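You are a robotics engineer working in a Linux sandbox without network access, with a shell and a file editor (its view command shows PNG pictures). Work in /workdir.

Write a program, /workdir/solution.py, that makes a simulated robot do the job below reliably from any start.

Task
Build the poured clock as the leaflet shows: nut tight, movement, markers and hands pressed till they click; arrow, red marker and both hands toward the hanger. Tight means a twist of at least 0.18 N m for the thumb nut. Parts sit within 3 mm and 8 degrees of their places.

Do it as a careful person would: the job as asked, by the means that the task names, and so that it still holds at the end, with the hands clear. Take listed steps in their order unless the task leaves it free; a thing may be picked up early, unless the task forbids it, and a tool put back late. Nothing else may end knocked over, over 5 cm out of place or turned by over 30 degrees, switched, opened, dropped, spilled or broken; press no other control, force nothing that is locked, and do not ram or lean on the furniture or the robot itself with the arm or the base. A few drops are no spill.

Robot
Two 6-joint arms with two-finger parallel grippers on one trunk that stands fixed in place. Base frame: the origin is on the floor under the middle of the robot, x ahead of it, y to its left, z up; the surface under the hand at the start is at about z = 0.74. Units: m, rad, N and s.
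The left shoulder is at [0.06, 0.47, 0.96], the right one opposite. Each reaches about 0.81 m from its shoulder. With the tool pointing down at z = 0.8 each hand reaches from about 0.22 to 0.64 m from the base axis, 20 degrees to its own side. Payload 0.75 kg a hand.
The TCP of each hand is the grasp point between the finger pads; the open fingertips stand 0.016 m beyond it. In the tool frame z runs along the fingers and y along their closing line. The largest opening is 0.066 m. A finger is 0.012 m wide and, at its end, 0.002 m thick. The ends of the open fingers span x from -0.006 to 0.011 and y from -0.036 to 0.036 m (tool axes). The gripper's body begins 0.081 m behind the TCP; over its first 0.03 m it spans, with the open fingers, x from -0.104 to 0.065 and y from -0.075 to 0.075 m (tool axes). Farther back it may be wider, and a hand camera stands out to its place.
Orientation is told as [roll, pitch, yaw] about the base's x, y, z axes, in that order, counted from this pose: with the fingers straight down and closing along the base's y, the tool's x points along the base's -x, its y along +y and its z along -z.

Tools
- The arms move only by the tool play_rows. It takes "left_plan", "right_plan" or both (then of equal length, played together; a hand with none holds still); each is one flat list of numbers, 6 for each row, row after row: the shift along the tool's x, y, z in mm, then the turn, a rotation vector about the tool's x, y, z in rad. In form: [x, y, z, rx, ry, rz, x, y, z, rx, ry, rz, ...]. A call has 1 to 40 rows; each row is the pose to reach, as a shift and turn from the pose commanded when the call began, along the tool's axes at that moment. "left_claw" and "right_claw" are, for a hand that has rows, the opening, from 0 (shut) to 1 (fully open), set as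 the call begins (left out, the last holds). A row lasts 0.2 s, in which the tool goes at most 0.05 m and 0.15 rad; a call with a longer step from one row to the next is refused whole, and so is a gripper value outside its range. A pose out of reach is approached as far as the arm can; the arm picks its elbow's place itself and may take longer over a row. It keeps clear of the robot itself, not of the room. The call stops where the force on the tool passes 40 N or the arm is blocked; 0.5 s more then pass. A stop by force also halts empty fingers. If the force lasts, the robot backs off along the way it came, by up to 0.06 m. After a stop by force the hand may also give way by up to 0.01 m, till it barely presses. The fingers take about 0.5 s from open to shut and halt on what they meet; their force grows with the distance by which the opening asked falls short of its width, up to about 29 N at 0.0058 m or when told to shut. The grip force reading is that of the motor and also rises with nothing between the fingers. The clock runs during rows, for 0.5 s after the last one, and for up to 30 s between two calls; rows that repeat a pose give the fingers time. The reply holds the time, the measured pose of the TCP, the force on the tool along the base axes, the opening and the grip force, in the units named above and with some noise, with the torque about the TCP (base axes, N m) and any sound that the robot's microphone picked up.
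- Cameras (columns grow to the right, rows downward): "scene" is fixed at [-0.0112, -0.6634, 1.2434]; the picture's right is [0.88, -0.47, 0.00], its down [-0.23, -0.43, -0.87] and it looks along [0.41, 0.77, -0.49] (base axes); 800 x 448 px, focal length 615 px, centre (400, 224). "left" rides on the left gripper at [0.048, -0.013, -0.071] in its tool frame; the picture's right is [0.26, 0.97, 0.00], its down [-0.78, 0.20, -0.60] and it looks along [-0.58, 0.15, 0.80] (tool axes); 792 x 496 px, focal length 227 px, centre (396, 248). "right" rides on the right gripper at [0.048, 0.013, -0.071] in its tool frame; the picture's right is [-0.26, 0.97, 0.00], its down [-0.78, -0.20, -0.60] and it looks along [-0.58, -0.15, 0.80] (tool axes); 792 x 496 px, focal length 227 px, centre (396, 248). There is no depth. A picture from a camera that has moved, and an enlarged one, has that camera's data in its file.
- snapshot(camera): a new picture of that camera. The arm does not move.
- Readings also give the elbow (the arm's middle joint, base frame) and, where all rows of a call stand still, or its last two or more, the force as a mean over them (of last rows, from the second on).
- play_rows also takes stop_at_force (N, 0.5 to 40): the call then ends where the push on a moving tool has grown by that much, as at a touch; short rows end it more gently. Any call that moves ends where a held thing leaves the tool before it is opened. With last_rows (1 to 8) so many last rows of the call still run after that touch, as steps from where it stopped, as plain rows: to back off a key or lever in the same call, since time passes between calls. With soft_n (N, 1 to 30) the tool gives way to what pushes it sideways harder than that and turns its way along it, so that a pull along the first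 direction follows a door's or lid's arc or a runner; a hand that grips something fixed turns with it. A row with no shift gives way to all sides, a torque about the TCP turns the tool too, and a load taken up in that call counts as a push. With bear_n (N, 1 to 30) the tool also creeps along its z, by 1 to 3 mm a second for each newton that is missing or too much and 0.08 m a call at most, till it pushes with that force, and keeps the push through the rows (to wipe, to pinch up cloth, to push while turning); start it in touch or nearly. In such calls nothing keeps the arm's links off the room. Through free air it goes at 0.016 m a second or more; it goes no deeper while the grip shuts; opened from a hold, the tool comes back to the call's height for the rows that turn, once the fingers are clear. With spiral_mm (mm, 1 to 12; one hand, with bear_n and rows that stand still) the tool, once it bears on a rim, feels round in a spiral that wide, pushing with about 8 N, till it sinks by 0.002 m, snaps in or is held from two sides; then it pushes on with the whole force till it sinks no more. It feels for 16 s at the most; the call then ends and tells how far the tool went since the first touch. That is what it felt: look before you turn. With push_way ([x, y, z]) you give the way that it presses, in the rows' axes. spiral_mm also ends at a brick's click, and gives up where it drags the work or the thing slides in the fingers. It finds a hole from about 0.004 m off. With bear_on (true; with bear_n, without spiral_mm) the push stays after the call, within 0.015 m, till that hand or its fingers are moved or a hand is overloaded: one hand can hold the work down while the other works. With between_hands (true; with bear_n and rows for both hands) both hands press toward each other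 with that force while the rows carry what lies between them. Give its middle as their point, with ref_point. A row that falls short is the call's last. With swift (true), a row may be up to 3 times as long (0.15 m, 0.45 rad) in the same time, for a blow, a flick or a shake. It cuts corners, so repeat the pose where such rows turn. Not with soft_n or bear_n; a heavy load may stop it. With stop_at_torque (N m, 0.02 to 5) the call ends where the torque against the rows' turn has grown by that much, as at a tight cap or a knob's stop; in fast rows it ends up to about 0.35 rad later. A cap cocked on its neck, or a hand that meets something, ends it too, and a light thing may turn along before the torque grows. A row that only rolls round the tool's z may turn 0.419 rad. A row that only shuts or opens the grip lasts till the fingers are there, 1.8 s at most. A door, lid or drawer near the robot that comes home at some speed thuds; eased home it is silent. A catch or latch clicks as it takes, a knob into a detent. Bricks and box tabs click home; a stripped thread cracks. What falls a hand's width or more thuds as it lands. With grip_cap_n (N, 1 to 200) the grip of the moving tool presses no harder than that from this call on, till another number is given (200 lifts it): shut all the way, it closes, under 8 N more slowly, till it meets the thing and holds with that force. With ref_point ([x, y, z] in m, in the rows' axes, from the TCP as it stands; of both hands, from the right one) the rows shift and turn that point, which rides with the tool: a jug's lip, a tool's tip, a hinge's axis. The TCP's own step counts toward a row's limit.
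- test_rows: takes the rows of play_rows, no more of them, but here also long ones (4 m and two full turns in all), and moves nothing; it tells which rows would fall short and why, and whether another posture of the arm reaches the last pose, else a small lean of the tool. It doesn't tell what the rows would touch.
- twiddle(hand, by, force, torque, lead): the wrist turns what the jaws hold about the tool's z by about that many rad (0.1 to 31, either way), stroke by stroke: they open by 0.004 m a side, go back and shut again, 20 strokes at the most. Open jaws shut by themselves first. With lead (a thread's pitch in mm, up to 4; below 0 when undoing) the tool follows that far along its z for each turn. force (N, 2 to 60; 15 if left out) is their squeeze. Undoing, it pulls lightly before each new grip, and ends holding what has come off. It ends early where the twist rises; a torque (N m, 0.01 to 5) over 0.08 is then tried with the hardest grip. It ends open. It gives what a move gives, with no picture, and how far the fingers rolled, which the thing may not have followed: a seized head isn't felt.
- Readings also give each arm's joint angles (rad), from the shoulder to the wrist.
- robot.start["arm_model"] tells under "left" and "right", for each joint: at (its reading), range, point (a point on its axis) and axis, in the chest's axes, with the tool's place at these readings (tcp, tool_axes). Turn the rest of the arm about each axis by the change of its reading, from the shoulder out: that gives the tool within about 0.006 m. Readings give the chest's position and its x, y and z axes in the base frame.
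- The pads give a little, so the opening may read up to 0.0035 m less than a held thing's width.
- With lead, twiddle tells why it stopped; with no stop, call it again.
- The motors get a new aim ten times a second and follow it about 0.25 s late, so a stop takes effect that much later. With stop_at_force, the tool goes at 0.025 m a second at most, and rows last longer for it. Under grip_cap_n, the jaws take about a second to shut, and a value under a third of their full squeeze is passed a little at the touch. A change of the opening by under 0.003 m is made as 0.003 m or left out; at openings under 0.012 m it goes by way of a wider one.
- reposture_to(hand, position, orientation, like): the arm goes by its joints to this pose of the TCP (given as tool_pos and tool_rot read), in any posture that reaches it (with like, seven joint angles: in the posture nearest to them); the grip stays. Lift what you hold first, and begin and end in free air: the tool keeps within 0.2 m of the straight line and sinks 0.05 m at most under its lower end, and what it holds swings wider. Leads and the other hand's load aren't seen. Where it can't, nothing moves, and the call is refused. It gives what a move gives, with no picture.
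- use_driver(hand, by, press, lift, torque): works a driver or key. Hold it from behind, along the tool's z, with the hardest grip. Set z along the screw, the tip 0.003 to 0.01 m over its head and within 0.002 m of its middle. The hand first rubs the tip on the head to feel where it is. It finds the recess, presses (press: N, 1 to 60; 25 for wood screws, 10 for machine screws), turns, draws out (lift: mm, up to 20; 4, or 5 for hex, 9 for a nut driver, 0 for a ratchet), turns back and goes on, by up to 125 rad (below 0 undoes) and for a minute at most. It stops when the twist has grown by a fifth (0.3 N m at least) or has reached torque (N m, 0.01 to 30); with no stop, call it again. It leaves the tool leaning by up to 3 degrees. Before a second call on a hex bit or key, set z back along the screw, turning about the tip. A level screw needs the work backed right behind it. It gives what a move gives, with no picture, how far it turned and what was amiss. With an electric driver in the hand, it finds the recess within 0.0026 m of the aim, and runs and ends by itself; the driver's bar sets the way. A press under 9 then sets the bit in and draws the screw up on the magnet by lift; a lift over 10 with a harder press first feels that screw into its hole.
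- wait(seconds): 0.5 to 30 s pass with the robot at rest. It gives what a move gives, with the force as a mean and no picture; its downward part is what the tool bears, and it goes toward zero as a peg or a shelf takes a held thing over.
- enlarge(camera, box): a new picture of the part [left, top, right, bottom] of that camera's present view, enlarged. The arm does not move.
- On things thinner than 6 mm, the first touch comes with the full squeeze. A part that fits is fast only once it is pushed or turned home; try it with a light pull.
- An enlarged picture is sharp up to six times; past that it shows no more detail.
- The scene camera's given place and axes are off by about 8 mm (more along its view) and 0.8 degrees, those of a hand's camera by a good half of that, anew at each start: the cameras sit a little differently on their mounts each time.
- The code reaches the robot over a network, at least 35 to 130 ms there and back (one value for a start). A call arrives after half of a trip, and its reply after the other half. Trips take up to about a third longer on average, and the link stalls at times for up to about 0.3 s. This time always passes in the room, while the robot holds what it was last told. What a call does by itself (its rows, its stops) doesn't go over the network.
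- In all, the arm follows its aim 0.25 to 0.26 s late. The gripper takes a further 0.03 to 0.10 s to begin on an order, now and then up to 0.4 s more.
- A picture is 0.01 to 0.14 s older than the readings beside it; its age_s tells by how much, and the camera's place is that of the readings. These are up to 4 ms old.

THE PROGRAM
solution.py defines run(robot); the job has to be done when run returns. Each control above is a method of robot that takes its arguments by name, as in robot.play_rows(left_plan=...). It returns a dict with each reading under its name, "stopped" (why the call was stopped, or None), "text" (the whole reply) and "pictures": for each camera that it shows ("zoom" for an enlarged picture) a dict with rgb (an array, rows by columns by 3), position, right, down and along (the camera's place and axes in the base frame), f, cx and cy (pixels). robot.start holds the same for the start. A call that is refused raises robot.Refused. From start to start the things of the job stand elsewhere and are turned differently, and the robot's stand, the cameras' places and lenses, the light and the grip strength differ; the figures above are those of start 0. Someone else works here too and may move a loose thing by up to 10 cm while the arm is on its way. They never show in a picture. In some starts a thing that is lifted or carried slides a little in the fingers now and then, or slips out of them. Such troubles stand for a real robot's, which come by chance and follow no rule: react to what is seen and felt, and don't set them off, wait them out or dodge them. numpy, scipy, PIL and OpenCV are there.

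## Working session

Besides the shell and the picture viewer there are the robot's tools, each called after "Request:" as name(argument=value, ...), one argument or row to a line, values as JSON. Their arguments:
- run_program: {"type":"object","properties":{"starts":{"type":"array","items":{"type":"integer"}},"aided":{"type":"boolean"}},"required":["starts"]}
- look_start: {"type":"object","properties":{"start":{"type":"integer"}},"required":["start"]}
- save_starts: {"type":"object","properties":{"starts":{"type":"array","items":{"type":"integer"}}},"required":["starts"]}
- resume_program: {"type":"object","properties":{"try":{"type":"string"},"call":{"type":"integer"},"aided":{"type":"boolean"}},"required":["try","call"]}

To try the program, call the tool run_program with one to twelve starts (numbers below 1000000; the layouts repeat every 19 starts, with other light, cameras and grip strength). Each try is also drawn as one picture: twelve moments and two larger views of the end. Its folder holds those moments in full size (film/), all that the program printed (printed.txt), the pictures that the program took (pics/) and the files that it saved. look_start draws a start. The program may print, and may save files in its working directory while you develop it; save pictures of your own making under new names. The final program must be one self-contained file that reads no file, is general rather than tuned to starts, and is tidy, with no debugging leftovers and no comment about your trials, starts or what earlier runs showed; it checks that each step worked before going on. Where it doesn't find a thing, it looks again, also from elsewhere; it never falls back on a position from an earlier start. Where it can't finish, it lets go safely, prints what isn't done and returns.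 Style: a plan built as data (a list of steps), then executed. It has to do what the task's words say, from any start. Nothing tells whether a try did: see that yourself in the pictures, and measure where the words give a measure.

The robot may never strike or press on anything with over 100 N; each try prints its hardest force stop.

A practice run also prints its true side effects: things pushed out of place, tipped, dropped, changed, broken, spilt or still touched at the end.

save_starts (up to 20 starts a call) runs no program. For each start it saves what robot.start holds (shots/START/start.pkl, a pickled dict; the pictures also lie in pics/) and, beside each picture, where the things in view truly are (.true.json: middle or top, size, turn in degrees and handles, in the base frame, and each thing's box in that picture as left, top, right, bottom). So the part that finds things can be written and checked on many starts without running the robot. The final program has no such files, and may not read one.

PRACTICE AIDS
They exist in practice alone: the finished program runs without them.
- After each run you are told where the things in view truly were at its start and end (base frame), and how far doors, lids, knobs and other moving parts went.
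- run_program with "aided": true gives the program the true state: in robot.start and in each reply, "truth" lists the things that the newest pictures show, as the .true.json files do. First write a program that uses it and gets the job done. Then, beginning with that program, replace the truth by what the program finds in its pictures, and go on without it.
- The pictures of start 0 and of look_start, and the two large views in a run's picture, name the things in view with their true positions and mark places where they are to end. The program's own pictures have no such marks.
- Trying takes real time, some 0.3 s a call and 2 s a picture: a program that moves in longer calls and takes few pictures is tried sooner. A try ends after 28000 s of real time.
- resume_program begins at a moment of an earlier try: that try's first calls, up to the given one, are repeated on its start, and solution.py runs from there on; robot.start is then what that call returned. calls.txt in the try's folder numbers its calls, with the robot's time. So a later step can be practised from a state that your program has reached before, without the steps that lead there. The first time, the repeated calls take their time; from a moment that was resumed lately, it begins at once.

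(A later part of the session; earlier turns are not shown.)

```bash
cd /workdir; grep -E 'STEP|INJECT|>>>>|take|hold|!!' runs/053_start52/log.txt | cut -c1-170; grep -E 'PECK' runs/053_start52/log.txt | awk '{print $1, $NF}' | tr '\n' ' '; awk '/STEP 11/{f=1} f' runs/053_start52/log.txt | sed -n '5,50p' | cut -c1-140
```

```text
[235 345s]    take [ 0.2  0.2 -1. ] mm [-0.3 -0.3 -0.1] deg F[-0.5, -0.7, 0.6] w2.0
[240 351s] INJECTED SHIFT [270.3 125.2 769.4] h24.3 t0.4
[240 351s] ==== STEP 9 press on the red marker
[240 351s]    hold right pitch 36 first 90 last 60 cost 3.7
[250 368s]    take [0.2 0.6 0.8] mm [ 0.  -0.8  0. ] deg F[1.7, 0.6, -0.5] w16.0
[269 394s]    !! play_rows snap None
[270 395s] ==== STEP 10 press on the brass marker at 9
[270 395s]    hold right pitch 32 first 80 last 90 cost 5.6
[279 408s]    take [0.8 1.  0.7] mm [ 0.3 -0.7 -0.1] deg F[0.6, 0.6, 0.2] w16.0
[301 436s]    !! play_rows snap None
[302 438s] ==== STEP 11 press on the brass marker at 6
[302 438s]    hold right pitch 12 first 70 last 110 cost 3.4
[309 447s]    take [ 0.3  0.9 -0.3] mm [ 0.1 -0.2 -0.1] deg F[2.1, 1.3, 0.0] w15.3
[310 450s]    !! ["right hand out of reach, approached as far as the arm can: row 11 (row 11: the arm would meet the robot's body; short by 0.03 m and 0.017 rad)"]
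[313 452s]    !! ["right hand out of reach, approached as far as the arm can: row 1 (row 1: the arm would meet the robot's body; short by 0.026 m and 0.035 rad)"]
[315 454s]    !! ["right hand out of reach, approached as far as the arm can: row 1 (row 1: the arm would meet the robot's body; short by 0.026 m and 0.035 rad)"]
[317 456s]    !! ["right hand out of reach, approached as far as the arm can: row 1 (row 1: the arm would meet the robot's body; short by 0.03 m and 0.052 rad)"]
[319 458s]    !! ["right hand out of reach, approached as far as the arm can: row 1 (row 1: the arm would meet the robot's body; short by 0.029 m and 0.052 rad)"]
[321 459s]    !! ["right hand out of reach, approached as far as the arm can: row 1 (row 1: the arm would meet the robot's body; short by 0.025 m and 0.052 rad)"]
[323 461s]    !! ["right hand out of reach, approached as far as the arm can: row 1 (row 1: the arm would meet the robot's body; short by 0.025 m and 0.052 rad)"]
[325 463s]    !! ["right hand out of reach, approached as far as the arm can: row 1 (row 1: the arm would meet the robot's body; short by 0.024 m and 0.035 rad)"]
[327 464s]    !! ["right hand out of reach, approached as far as the arm can: row 1 (row 1: the arm would meet the robot's body; short by 0.027 m and 0.052 rad)"]
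[329 466s]    !! ["right hand out of reach, approached as far as the arm can: row 1 (row 1: the arm would meet the robot's body; short by 0.018 m and 0.035 rad)"]
[331 468s]    !! ["right hand out of reach, approached as far as the arm can: row 1 (row 1: the arm would meet the robot's body; short by 0.018 m and 0.035 rad)"]
[333 470s]    !! ["right hand out of reach, approached as far as the arm can: row 1 (row 1: the arm would meet the robot's body; short by 0.008 m and 0.017 rad)"]
[336 472s]    !! ["right hand out of reach, approached as far as the arm can: row 1 (row 1: the arm would meet the robot's body; short by 0.023 m and 0.052 rad)"]
[338 474s]    !! ["right hand out of reach, approached as far as the arm can: row 1 (row 1: the arm would meet the robot's body; short by 0.027 m and 0.07 rad)"]
[340 475s]    !! ["right hand out of reach, approached as far as the arm can: row 1 (row 1: the arm would meet the robot's body; short by 0.021 m and 0.052 rad)"]
[342 477s]    !! ["right hand out of reach, approached as far as the arm can: row 1 (row 1: the arm would meet the robot's body; short by 0.025 m and 0.052 rad)"]
[344 479s]    !! ["right hand out of reach, approached as far as the arm can: row 1 (row 1: the arm would meet the robot's body; short by 0.021 m and 0.052 rad)"]
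[346 480s]    !! ["right hand out of reach, approached as far as the arm can: row 1 (row 1: the arm would meet the robot's body; short by 0.027 m and 0.07 rad)"]
[348 482s]    !! ["right hand out of reach, approached as far as the arm can: row 1 (row 1: the arm would meet the robot's body; short by 0.018 m and 0.052 rad)"]
[350 484s]    !! ["right hand out of reach, approached as far as the arm can: row 1 (row 1: the arm would meet the robot's body; short by 0.021 m and 0.052 rad)"]
[352 485s]    !! ["right hand out of reach, approached as far as the arm can: row 1 (row 1: the arm would meet the robot's body; short by 0.021 m and 0.052 rad)"]
[354 487s]    !! ["right hand out of reach, approached as far as the arm can: row 1 (row 1: the arm would meet the robot's body; short by 0.015 m and 0.017 rad)"]
[356 489s]    !! ["right hand out of reach, approached as far as the arm can: row 1 (row 1: the arm would meet the robot's body; short by 0.012 m and 0.017 rad)"]
[359 491s]    !! ["right hand out of reach, approached as far as the arm can: row 1 (row 1: the arm would meet the robot's body; short by 0.024 m and 0.052 rad)"]
[361 493s]    !! ["right hand out of reach, approached as far as the arm can: row 1 (row 1: the arm would meet the robot's body; short by 0.018 m and 0.035 rad)"]
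[363 494s]    !! ["right hand out of reach, approached as far as the arm can: row 1 (row 1: the arm would meet the robot's body; short by 0.026 m and 0.052 rad)"]
[365 496s]    !! ["right hand out of reach, approached as far as the arm can: row 1 (row 1: the arm would meet the robot's body; short by 0.027 m and 0.052 rad)"]
[367 498s]    !! ["right hand out of reach, approached as far as the arm can: row 1 (row 1: the arm would meet the robot's body; short by 0.025 m and 0.052 rad)"]
[369 500s]    !! ["right hand out of reach, approached as far as the arm can: row 1 (row 1: the arm would meet the robot's body; short by 0.029 m and 0.052 rad)"]
[371 501s]    !! ["right hand out of reach, approached as far as the arm can: row 1 (row 1: the arm would meet the robot's body; short by 0.028 m and 0.052 rad)"]
[373 503s]    !! ["right hand out of reach, approached as far as the arm can: row 1 (row 1: the arm would meet the robot's body; short by 0.027 m and 0.052 rad)"]
[375 505s]    !! ["right hand out of reach, approached as far as the arm can: row 1 (row 1: the arm would meet the robot's body; short by 0.027 m and 0.052 rad)"]
[377 506s]    !! ["right hand out of reach, approached as far as the arm can: row 1 (row 1: the arm would meet the robot's body; short by 0.019 m and 0.035 rad)"]
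[379 508s]    !! ["right hand out of reach, approached as far as the arm can: row 1 (row 1: the arm would meet the robot's body; short by 0.009 m and 0.017 rad)"]
[382 510s]    !! ["right hand out of reach, approached as far as the arm can: row 1 (row 1: the arm would meet the robot's body; short by 0.02 m and 0.035 rad)"]
[384 512s]    !! ["right hand out of reach, approached as far as the arm can: row 1 (row 1: the arm would meet the robot's body; short by 0.027 m and 0.052 rad)"]
[386 514s]    !! ["right hand out of reach, approached as far as the arm can: row 1 (row 1: the arm would meet the robot's body; short by 0.022 m and 0.052 rad)"]
[388 515s]    !! ["right hand out of reach, approached as far as the arm can: row 1 (row 1: the arm would meet the robot's body; short by 0.022 m and 0.052 rad)"]
[390 517s]    !! ["right hand out of reach, approached as far as the arm can: row 1 (row 1: the arm would meet the robot's body; short by 0.022 m and 0.052 rad)"]
[392 519s]    !! ["right hand out of reach, approached as far as the arm can: row 1 (row 1: the arm would meet the robot's body; short by 0.029 m and 0.052 rad)"]
[394 520s]    !! ["right hand out of reach, approached as far as the arm can: row 1 (row 1: the arm would meet the robot's body; short by 0.026 m and 0.052 rad)"]
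[396 522s]    !! ["right hand out of reach, approached as far as the arm can: row 1 (row 1: the arm would meet the robot's body; short by 0.025 m and 0.052 rad)"]
[398 524s]    !! ["right hand out of reach, approached as far as the arm can: row 1 (row 1: the arm would meet the robot's body; short by 0.029 m and 0.052 rad)"]
[400 526s]    !! ["right hand out of reach, approached as far as the arm can: row 1 (row 1: the arm would meet the robot's body; short by 0.02 m and 0.035 rad)"]
[402 527s]    !! ["right hand out of reach, approached as far as the arm can: row 1 (row 1: the arm would meet the robot's body; short by 0.015 m and 0.017 rad)"]
[405 530s]    !! ["right hand out of reach, approached as far as the arm can: row 1 (row 1: the arm would meet the robot's body; short by 0.029 m and 0.07 rad)"]
[407 531s]    !! ["right hand out of reach, approached as far as the arm can: row 1 (row 1: the arm would meet the robot's body; short by 0.029 m and 0.07 rad)"]
[409 533s]    !! ["right hand out of reach, approached as far as the arm can: row 1 (row 1: the arm would meet the robot's body; short by 0.028 m and 0.052 rad)"]
[411 535s]    !! ["right hand out of reach, approached as far as the arm can: row 1 (row 1: the arm would meet the robot's body; short by 0.026 m and 0.052 rad)"]
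[413 536s]    !! ["right hand out of reach, approached as far as the arm can: row 1 (row 1: the arm would meet the robot's body; short by 0.027 m and 0.052 rad)"]
[415 538s]    !! ["right hand out of reach, approached as far as the arm can: row 1 (row 1: the arm would meet the robot's body; short by 0.025 m and 0.052 rad)"]
[417 540s]    !! ["right hand out of reach, approached as far as the arm can: row 1 (row 1: the arm would meet the robot's body; short by 0.026 m and 0.052 rad)"]
[419 542s]    !! ["right hand out of reach, approached as far as the arm can: row 1 (row 1: the arm would meet the robot's body; short by 0.024 m and 0.052 rad)"]
[421 543s]    !! ["right hand out of reach, approached as far as the arm can: row 1 (row 1: the arm would meet the robot's body; short by 0.018 m and 0.035 rad)"]
[423 545s]    !! ["right hand out of reach, approached as far as the arm can: row 1 (row 1: the arm would meet the robot's body; short by 0.021 m and 0.035 rad)"]
[425 547s]    !! ["right hand out of reach, approached as far as the arm can: row 1 (row 1: the arm would meet the robot's body; short by 0.016 m and 0.035 rad)"]
[428 549s]    !! ["right hand out of reach, approached as far as the arm can: row 1 (row 1: the arm would meet the robot's body; short by 0.026 m and 0.052 rad)"]
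[430 551s]    !! ["right hand out of reach, approached as far as the arm can: row 1 (row 1: the arm would meet the robot's body; short by 0.017 m and 0.035 rad)"]
[432 552s]    !! ["right hand out of reach, approached as far as the arm can: row 1 (row 1: the arm would meet the robot's body; short by 0.017 m and 0.035 rad)"]
[434 554s]    !! ["right hand out of reach, approached as far as the arm can: row 1 (row 1: the arm would meet the robot's body; short by 0.025 m and 0.052 rad)"]
[436 556s]    !! ["right hand out of reach, approached as far as the arm can: row 1 (row 1: the arm would meet the robot's body; short by 0.019 m and 0.035 rad)"]
[438 557s]    !! ["right hand out of reach, approached as far as the arm can: row 1 (row 1: the arm would meet the robot's body; short by 0.027 m and 0.052 rad)"]
[440 559s]    !! ["right hand out of reach, approached as far as the arm can: row 1 (row 1: the arm would meet the robot's body; short by 0.025 m and 0.052 rad)"]
[442 561s]    !! ["right hand out of reach, approached as far as the arm can: row 1 (row 1: the arm would meet the robot's body; short by 0.021 m and 0.052 rad)"]
[444 562s]    !! ["right hand out of reach, approached as far as the arm can: row 1 (row 1: the arm would meet the robot's body; short by 0.017 m and 0.035 rad)"]
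[446 564s]    !! ["right hand out of reach, approached as far as the arm can: row 1 (row 1: the arm would meet the robot's body; short by 0.012 m and 0.017 rad)"]
[448 566s]    !! ["right hand out of reach, approached as far as the arm can: row 1 (row 1: the arm would meet the robot's body; short by 0.01 m and 0.017 rad)"]
[451 568s]    !! ["right hand out of reach, approached as far as the arm can: row 1 (row 1: the arm would meet the robot's body; short by 0.024 m and 0.035 rad)"]
[453 570s]    !! ["right hand out of reach, approached as far as the arm can: row 1 (row 1: the arm would meet the robot's body; short by 0.024 m and 0.052 rad)"]
[455 572s]    !! ["right hand out of reach, approached as far as the arm can: row 1 (row 1: the arm would meet the robot's body; short by 0.017 m and 0.035 rad)"]
[457 573s]    !! ["right hand out of reach, approached as far as the arm can: row 1 (row 1: the arm would meet the robot's body; short by 0.023 m and 0.052 rad)"]
[459 575s]    !! ["right hand out of reach, approached as far as the arm can: row 1 (row 1: the arm would meet the robot's body; short by 0.024 m and 0.052 rad)"]
[461 577s]    !! ["right hand out of reach, approached as far as the arm can: row 1 (row 1: the arm would meet the robot's body; short by 0.02 m and 0.035 rad)"]
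[463 578s]    !! ["right hand out of reach, approached as far as the arm can: row 1 (row 1: the arm would meet the robot's body; short by 0.018 m and 0.035 rad)"]
[465 580s]    !! ["right hand out of reach, approached as far as the arm can: row 1 (row 1: the arm would meet the robot's body; short by 0.025 m and 0.052 rad)"]
[467 582s]    !! ["right hand out of reach, approached as far as the arm can: row 1 (row 1: the arm would meet the robot's body; short by 0.018 m and 0.035 rad)"]
[469 584s]    !! ["right hand out of reach, approached as far as the arm can: row 1 (row 1: the arm would meet the robot's body; short by 0.013 m and 0.017 rad)"]
[471 585s]    !! ["right hand out of reach, approached as far as the arm can: row 1 (row 1: the arm would meet the robot's body; short by 0.011 m and 0.017 rad)"]
[474 588s]    !! ["right hand out of reach, approached as far as the arm can: row 1 (row 1: the arm would meet the robot's body; short by 0.025 m and 0.052 rad)"]
[476 589s]    !! ["right hand out of reach, approached as far as the arm can: row 1 (row 1: the arm would meet the robot's body; short by 0.023 m and 0.052 rad)"]
[478 591s]    !! ["right hand out of reach, approached as far as the arm can: row 1 (row 1: the arm would meet the robot's body; short by 0.022 m and 0.052 rad)"]
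[480 593s]    !! ["right hand out of reach, approached as far as the arm can: row 1 (row 1: the arm would meet the robot's body; short by 0.026 m and 0.052 rad)"]
[482 594s]    !! ["right hand out of reach, approached as far as the arm can: row 1 (row 1: the arm would meet the robot's body; short by 0.021 m and 0.052 rad)"]
[484 596s]    !! ["right hand out of reach, approached as far as the arm can: row 1 (row 1: the arm would meet the robot's body; short by 0.023 m and 0.052 rad)"]
[486 598s]    !! ["right hand out of reach, approached as far as the arm can: row 1 (row 1: the arm would meet the robot's body; short by 0.018 m and 0.035 rad)"]
[488 600s]    !! ["right hand out of reach, approached as far as the arm can: row 1 (row 1: the arm would meet the robot's body; short by 0.025 m and 0.07 rad)"]
[490 601s]    !! ["right hand out of reach, approached as far as the arm can: row 1 (row 1: the arm would meet the robot's body; short by 0.027 m and 0.07 rad)"]
[492 603s]    !! ["right hand out of reach, approached as far as the arm can: row 1 (row 1: the arm would meet the robot's body; short by 0.017 m and 0.017 rad)"]
< truncated lines 103-138 >
...by 0.026 m and 0.052 rad)"]
[570 668s]    !! ["right hand out of reach, approached as far as the arm can: row 1 (row 1: the arm would meet the robot's body; short by 0.018 m and 0.035 rad)"]
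[572 670s]    !! ["right hand out of reach, approached as far as the arm can: row 1 (row 1: the arm would meet the robot's body; short by 0.021 m and 0.035 rad)"]
[574 672s]    !! ["right hand out of reach, approached as far as the arm can: row 1 (row 1: the arm would meet the robot's body; short by 0.018 m and 0.035 rad)"]
[576 673s]    !! ["right hand out of reach, approached as far as the arm can: row 1 (row 1: the arm would meet the robot's body; short by 0.025 m and 0.052 rad)"]
[578 675s]    !! ["right hand out of reach, approached as far as the arm can: row 1 (row 1: the arm would meet the robot's body; short by 0.026 m and 0.052 rad)"]
[580 677s]    !! ["right hand out of reach, approached as far as the arm can: row 1 (row 1: the arm would meet the robot's body; short by 0.018 m and 0.035 rad)"]
[582 678s]    !! ["right hand out of reach, approached as far as the arm can: row 1 (row 1: the arm would meet the robot's body; short by 0.02 m and 0.035 rad)"]
[584 680s]    !! ["right hand out of reach, approached as far as the arm can: row 1 (row 1: the arm would meet the robot's body; short by 0.013 m and 0.017 rad)"]
[586 682s]    !! ["right hand out of reach, approached as far as the arm can: row 1 (row 1: the arm would meet the robot's body; short by 0.015 m and 0.035 rad)"]
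[589 684s]    !! ["right hand out of reach, approached as far as the arm can: row 1 (row 1: the arm would meet the robot's body; short by 0.029 m and 0.07 rad)"]
[591 686s]    !! ["right hand out of reach, approached as far as the arm can: row 1 (row 1: the arm would meet the robot's body; short by 0.018 m and 0.052 rad)"]
[593 687s]    !! ["right hand out of reach, approached as far as the arm can: row 1 (row 1: the arm would meet the robot's body; short by 0.027 m and 0.07 rad)"]
[595 689s]    !! ["right hand out of reach, approached as far as the arm can: row 1 (row 1: the arm would meet the robot's body; short by 0.029 m and 0.07 rad)"]
[597 691s]    !! ["right hand out of reach, approached as far as the arm can: row 1 (row 1: the arm would meet the robot's body; short by 0.028 m and 0.07 rad)"]
[599 693s]    !! ["right hand out of reach, approached as far as the arm can: row 1 (row 1: the arm would meet the robot's body; short by 0.029 m and 0.07 rad)"]
[601 694s]    !! ["right hand out of reach, approached as far as the arm can: row 1 (row 1: the arm would meet the robot's body; short by 0.024 m and 0.052 rad)"]
[603 696s]    !! ["right hand out of reach, approached as far as the arm can: row 1 (row 1: the arm would meet the robot's body; short by 0.027 m and 0.07 rad)"]
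[605 698s]    !! ["right hand out of reach, approached as far as the arm can: row 1 (row 1: the arm would meet the robot's body; short by 0.029 m and 0.07 rad)"]
[607 700s]    !! ["right hand out of reach, approached as far as the arm can: row 1 (row 1: the arm would meet the robot's body; short by 0.02 m and 0.035 rad)"]
[609 701s]    !! ["right hand out of reach, approached as far as the arm can: row 1 (row 1: the arm would meet the robot's body; short by 0.007 m and 0.017 rad)"]
[612 703s]    !! ["right hand out of reach, approached as far as the arm can: row 1 (row 1: the arm would meet the robot's body; short by 0.022 m and 0.052 rad)"]
[614 705s]    !! ["right hand out of reach, approached as far as the arm can: row 1 (row 1: the arm would meet the robot's body; short by 0.025 m and 0.052 rad)"]
[616 707s]    !! ["right hand out of reach, approached as far as the arm can: row 1 (row 1: the arm would meet the robot's body; short by 0.017 m and 0.035 rad)"]
[618 709s]    !! ["right hand out of reach, approached as far as the arm can: row 1 (row 1: the arm would meet the robot's body; short by 0.025 m and 0.052 rad)"]
[620 710s]    !! ["right hand out of reach, approached as far as the arm can: row 1 (row 1: the arm would meet the robot's body; short by 0.026 m and 0.052 rad)"]
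[622 712s]    !! ["right hand out of reach, approached as far as the arm can: row 1 (row 1: the arm would meet the robot's body; short by 0.025 m and 0.052 rad)"]
[624 714s]    !! ["right hand out of reach, approached as far as the arm can: row 1 (row 1: the arm would meet the robot's body; short by 0.019 m and 0.035 rad)"]
[626 716s]    !! ["right hand out of reach, approached as far as the arm can: row 1 (row 1: the arm would meet the robot's body; short by 0.027 m and 0.052 rad)"]
[628 717s]    !! ["right hand out of reach, approached as far as the arm can: row 1 (row 1: the arm would meet the robot's body; short by 0.021 m and 0.052 rad)"]
[630 719s]    !! ["right hand out of reach, approached as far as the arm can: row 1 (row 1: the arm would meet the robot's body; short by 0.02 m and 0.035 rad)"]
[632 721s]    !! ["right hand out of reach, approached as far as the arm can: row 1 (row 1: the arm would meet the robot's body; short by 0.008 m and 0.017 rad)"]
[635 723s]    !! ["right hand out of reach, approached as far as the arm can: row 1 (row 1: the arm would meet the robot's body; short by 0.019 m and 0.052 rad)"]
[637 725s]    !! ["right hand out of reach, approached as far as the arm can: row 1 (row 1: the arm would meet the robot's body; short by 0.023 m and 0.035 rad)"]
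[639 726s]    !! ["right hand out of reach, approached as far as the arm can: row 1 (row 1: the arm would meet the robot's body; short by 0.024 m and 0.052 rad)"]
[641 728s]    !! ["right hand out of reach, approached as far as the arm can: row 1 (row 1: the arm would meet the robot's body; short by 0.027 m and 0.052 rad)"]
[643 730s]    !! ["right hand out of reach, approached as far as the arm can: row 1 (row 1: the arm would meet the robot's body; short by 0.022 m and 0.052 rad)"]
[645 732s]    !! ["right hand out of reach, approached as far as the arm can: row 1 (row 1: the arm would meet the robot's body; short by 0.018 m and 0.035 rad)"]
[647 733s]    !! ["right hand out of reach, approached as far as the arm can: row 1 (row 1: the arm would meet the robot's body; short by 0.024 m and 0.052 rad)"]
[649 735s]    !! ["right hand out of reach, approached as far as the arm can: row 1 (row 1: the arm would meet the robot's body; short by 0.026 m and 0.052 rad)"]
[651 737s]    !! ["right hand out of reach, approached as far as the arm can: row 1 (row 1: the arm would meet the robot's body; short by 0.018 m and 0.035 rad)"]
[653 738s]    !! ["right hand out of reach, approached as far as the arm can: row 1 (row 1: the arm would meet the robot's body; short by 0.011 m and 0.017 rad)"]
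[655 740s]    !! ["right hand out of reach, approached as far as the arm can: row 1 (row 1: the arm would meet the robot's body; short by 0.006 m and 0.0 rad)"]
[658 742s]    !! ["right hand out of reach, approached as far as the arm can: row 1 (row 1: the arm would meet the robot's body; short by 0.017 m and 0.052 rad)"]
[660 744s]    !! ["right hand out of reach, approached as far as the arm can: row 1 (row 1: the arm would meet the robot's body; short by 0.027 m and 0.07 rad)"]
[662 746s]    !! ["right hand out of reach, approached as far as the arm can: row 1 (row 1: the arm would meet the robot's body; short by 0.025 m and 0.052 rad)"]
[664 748s]    !! ["right hand out of reach, approached as far as the arm can: row 1 (row 1: the arm would meet the robot's body; short by 0.019 m and 0.035 rad)"]
[666 749s]    !! ["right hand out of reach, approached as far as the arm can: row 1 (row 1: the arm would meet the robot's body; short by 0.026 m and 0.052 rad)"]
[668 751s]    !! ["right hand out of reach, approached as far as the arm can: row 1 (row 1: the arm would meet the robot's body; short by 0.02 m and 0.052 rad)"]
[670 753s]    !! ["right hand out of reach, approached as far as the arm can: row 1 (row 1: the arm would meet the robot's body; short by 0.019 m and 0.035 rad)"]
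[672 754s]    !! ["right hand out of reach, approached as far as the arm can: row 1 (row 1: the arm would meet the robot's body; short by 0.018 m and 0.035 rad)"]
[674 756s]    !! ["right hand out of reach, approached as far as the arm can: row 1 (row 1: the arm would meet the robot's body; short by 0.025 m and 0.052 rad)"]
[676 758s]    !! ["right hand out of reach, approached as far as the arm can: row 1 (row 1: the arm would meet the robot's body; short by 0.019 m and 0.035 rad)"]
[678 760s]    !! ["right hand out of reach, approached as far as the arm can: row 1 (row 1: the arm would meet the robot's body; short by 0.012 m and 0.017 rad)"]
[678 760s] >>>> press on the brass marker at 6: the brass marker does not find its seat
[694 781s]    take [-0.7  0.6 -0. ] mm [ 0.4 -0.  -0.3] deg F[0.2, 0.8, 0.1] w1.7
[704 796s]    hold right pitch 12 first 20 last 110 cost 1.1
[709 810s]    take [2.  1.2 1.2] mm [ 0.2 -0.2  0.1] deg F[1.9, 2.5, 0.3] w15.6
[724 829s]    !! play_rows snap None
[725 830s] >>>> end; sim 830 real 969 s
[259 True [290 True [333 False [356 False [379 False [402 False [425 False [448 False [471 False [494 False [517 False [540 False [563 False [586 False [609 False [632 False [655 False [678 False [715 True [310 450s]    !! ["right hand out of reach, approached as far as the arm can: row 11 (row 11: the arm would meet the robot's body; short by 
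[311 450s]     refit [-0.8 -0.1 -0.6] mm [ 0.2 -0.  -1.1] deg q0.91 n43
[311 450s]     dial [268.1 119.9 771.8] h24.9 t0.1 | [-1.6 -4.2  1.9] mm [-0.5  0.   1.5] deg n188
[313 452s]    !! ["right hand out of reach, approached as far as the arm can: row 1 (row 1: the arm would meet the robot's body; short by 0.
[315 454s]    !! ["right hand out of reach, approached as far as the arm can: row 1 (row 1: the arm would meet the robot's body; short by 0.
[317 456s]    !! ["right hand out of reach, approached as far as the arm can: row 1 (row 1: the arm would meet the robot's body; short by 0.
[319 458s]    !! ["right hand out of reach, approached as far as the arm can: row 1 (row 1: the arm would meet the robot's body; short by 0.
[321 459s]    !! ["right hand out of reach, approached as far as the arm can: row 1 (row 1: the arm would meet the robot's body; short by 0.
[323 461s]    !! ["right hand out of reach, approached as far as the arm can: row 1 (row 1: the arm would meet the robot's body; short by 0.
[325 463s]    !! ["right hand out of reach, approached as far as the arm can: row 1 (row 1: the arm would meet the robot's body; short by 0.
[327 464s]    !! ["right hand out of reach, approached as far as the arm can: row 1 (row 1: the arm would meet the robot's body; short by 0.
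[329 466s]    !! ["right hand out of reach, approached as far as the arm can: row 1 (row 1: the arm would meet the robot's body; short by 0.
[329 466s]       lined    [ 2.6  6.4 26.7] tilt 1.7 h0.6 F[-2.4, -8.4, 0.8] w15.3
[331 468s]    !! ["right hand out of reach, approached as far as the arm can: row 1 (row 1: the arm would meet the robot's body; short by 0.
[331 468s]       lower 4  [ 2.8  5.7 25.9] tilt 1.6 h0.6 F[-0.8, -5.3, 1.1] w15.3
[333 470s]    !! ["right hand out of reach, approached as far as the arm can: row 1 (row 1: the arm would meet the robot's body; short by 0.
[333 470s]       lower -6 [ 3.2  7.3 26.2] tilt 1.9 h0.6 F[-0.2, -2.2, 2.5] w15.3
[333 470s]     PECK brass marker False
[334 470s]     refit [-0.1 -0.1  0.1] mm [ 0.7 -0.8 -2.2] deg q0.85 n41
[334 470s]     dial [268.2 120.9 771.8] h24.9 t0.2 | [0.2 1.  0. ] mm [ 0.2 -0.   0. ] deg n196
[336 472s]    !! ["right hand out of reach, approached as far as the arm can: row 1 (row 1: the arm would meet the robot's body; short by 0.
[338 474s]    !! ["right hand out of reach, approached as far as the arm can: row 1 (row 1: the arm would meet the robot's body; short by 0.
[340 475s]    !! ["right hand out of reach, approached as far as the arm can: row 1 (row 1: the arm would meet the robot's body; short by 0.
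[342 477s]    !! ["right hand out of reach, approached as far as the arm can: row 1 (row 1: the arm would meet the robot's body; short by 0.
[344 479s]    !! ["right hand out of reach, approached as far as the arm can: row 1 (row 1: the arm would meet the robot's body; short by 0.
[346 480s]    !! ["right hand out of reach, approached as far as the arm can: row 1 (row 1: the arm would meet the robot's body; short by 0.
[348 482s]    !! ["right hand out of reach, approached as far as the arm can: row 1 (row 1: the arm would meet the robot's body; short by 0.
[350 484s]    !! ["right hand out of reach, approached as far as the arm can: row 1 (row 1: the arm would meet the robot's body; short by 0.
[352 485s]    !! ["right hand out of reach, approached as far as the arm can: row 1 (row 1: the arm would meet the robot's body; short by 0.
[352 485s]       lined    [ 2.8  6.1 24. ] tilt 2.9 h1.1 F[-2.8, -10.3, 0.8] w15.3
[354 487s]    !! ["right hand out of reach, approached as far as the arm can: row 1 (row 1: the arm would meet the robot's body; short by 0.
[354 487s]       lower 4  [ 2.9  6.4 24.2] tilt 2.9 h1.2 F[-0.4, -2.6, 1.7] w15.3
[356 489s]    !! ["right hand out of reach, approached as far as the arm can: row 1 (row 1: the arm would meet the robot's body; short by 0.
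[356 489s]       lower -6 [ 2.8  6.1 24. ] tilt 2.9 h1.2 F[-0.6, -3.6, 0.7] w15.3
[356 489s]     PECK brass marker False
[357 489s]     refit [ 0.   0.  -0.1] mm [-0.2  0.1  0.7] deg q0.90 n43
[357 489s]     dial [268.  119.8 771.5] h24.9 t0.1 | [-0.2 -1.1 -0.3] mm [-0.3  0.   0. ] deg n188
[359 491s]    !! ["right hand out of reach, approached as far as the arm can: row 1 (row 1: the arm would meet the robot's body; short by 0.
[361 493s]    !! ["right hand out of reach, approached as far as the arm can: row 1 (row 1: the arm would meet the robot's body; short by 0.
[363 494s]    !! ["right hand out of reach, approached as far as the arm can: row 1 (row 1: the arm would meet the robot's body; short by 0.
[365 496s]    !! ["right hand out of reach, approached as far as the arm can: row 1 (row 1: the arm would meet the robot's body; short by 0.
[367 498s]    !! ["right hand out of reach, approached as far as the arm can: row 1 (row 1: the arm would meet the robot's body; short by 0.
[369 500s]    !! ["right hand out of reach, approached as far as the arm can: row 1 (row 1: the arm would meet the robot's body; short by 0.
[371 501s]    !! ["right hand out of reach, approached as far as the arm can: row 1 (row 1: the arm would meet the robot's body; short by 0.
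[373 503s]    !! ["right hand out of reach, approached as far as the arm can: row 1 (row 1: the arm would meet the robot's body; short by 0.
[375 505s]    !! ["right hand out of reach, approached as far as the arm can: row 1 (row 1: the arm would meet the robot's body; short by 0.
```

```bash
cd /workdir && ls && wc -l src/*.py && cat dev/x.py && cat build.sh
```

```text
__pycache__
an1.py
an2.py
an3.py
an4.py
an5.py
an6.py
an6b.py
an6c.py
an7.py
build.sh
dev
mont.py
pics
runs
shots
solution.py
solution_clean_v8.py
src
src_v1
src_v2
src_v3
src_v4
src_v5
src_v6
src_v7
src_v8
start0
survey.py
t1.py
t2.py
   118 src/a_geom.py
   305 src/c_view.py
   196 src/d1_dial.py
   181 src/d2_things.py
   332 src/e_arm.py
   261 src/f_cell.py
   336 src/g_steps.py
   507 src/h_parts.py
    51 src/z_plan.py
  2287 total
def experiment(robot):
    LIMIT[0] = 1200
    run, call = which(robot, [('042_start52', 225), ('042_start53', 327), ('042_start55', int(__import__('re').search(r'\[(\d+) \d+s\] ==== STEP 5', open('/workdir/runs/042_start55/log.txt').read()).group(1)))])
    cell = restore(robot, run, call); k = int(run[-2:]); first = LAST['name']; LAST['cell'] = cell; cell.doubts = []
    work, dial = cell.work, cell.dial.copy()
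    cell.work = shifted(work, {52: (-0.065, 0.04, 0), 53: (0.09, 0.04, 0), 55: (0.03, 0.08, 0)}[k])
    arms = cell.arms; cell.arms = [cell.left]; restore_clock(cell); cell.arms = arms; say('INJECTED SHIFT', pp(cell.dial))
    cell.work, cell.dial = work, dial
    go_on(cell, first, first + {52: 3, 53: 2, 55: 3}[k])
#!/bin/bash
# ./build.sh            -> final solution.py
# ./build.sh dev/x.py   -> solution.py with harness + experiment
cd /workdir
if [ -z "$1" ]; then cat src/*.py > solution.py; else cat src/*.py dev/harness.py "$@" > solution.py; fi
python3 -m py_compile solution.py && wc -l solution.py
```

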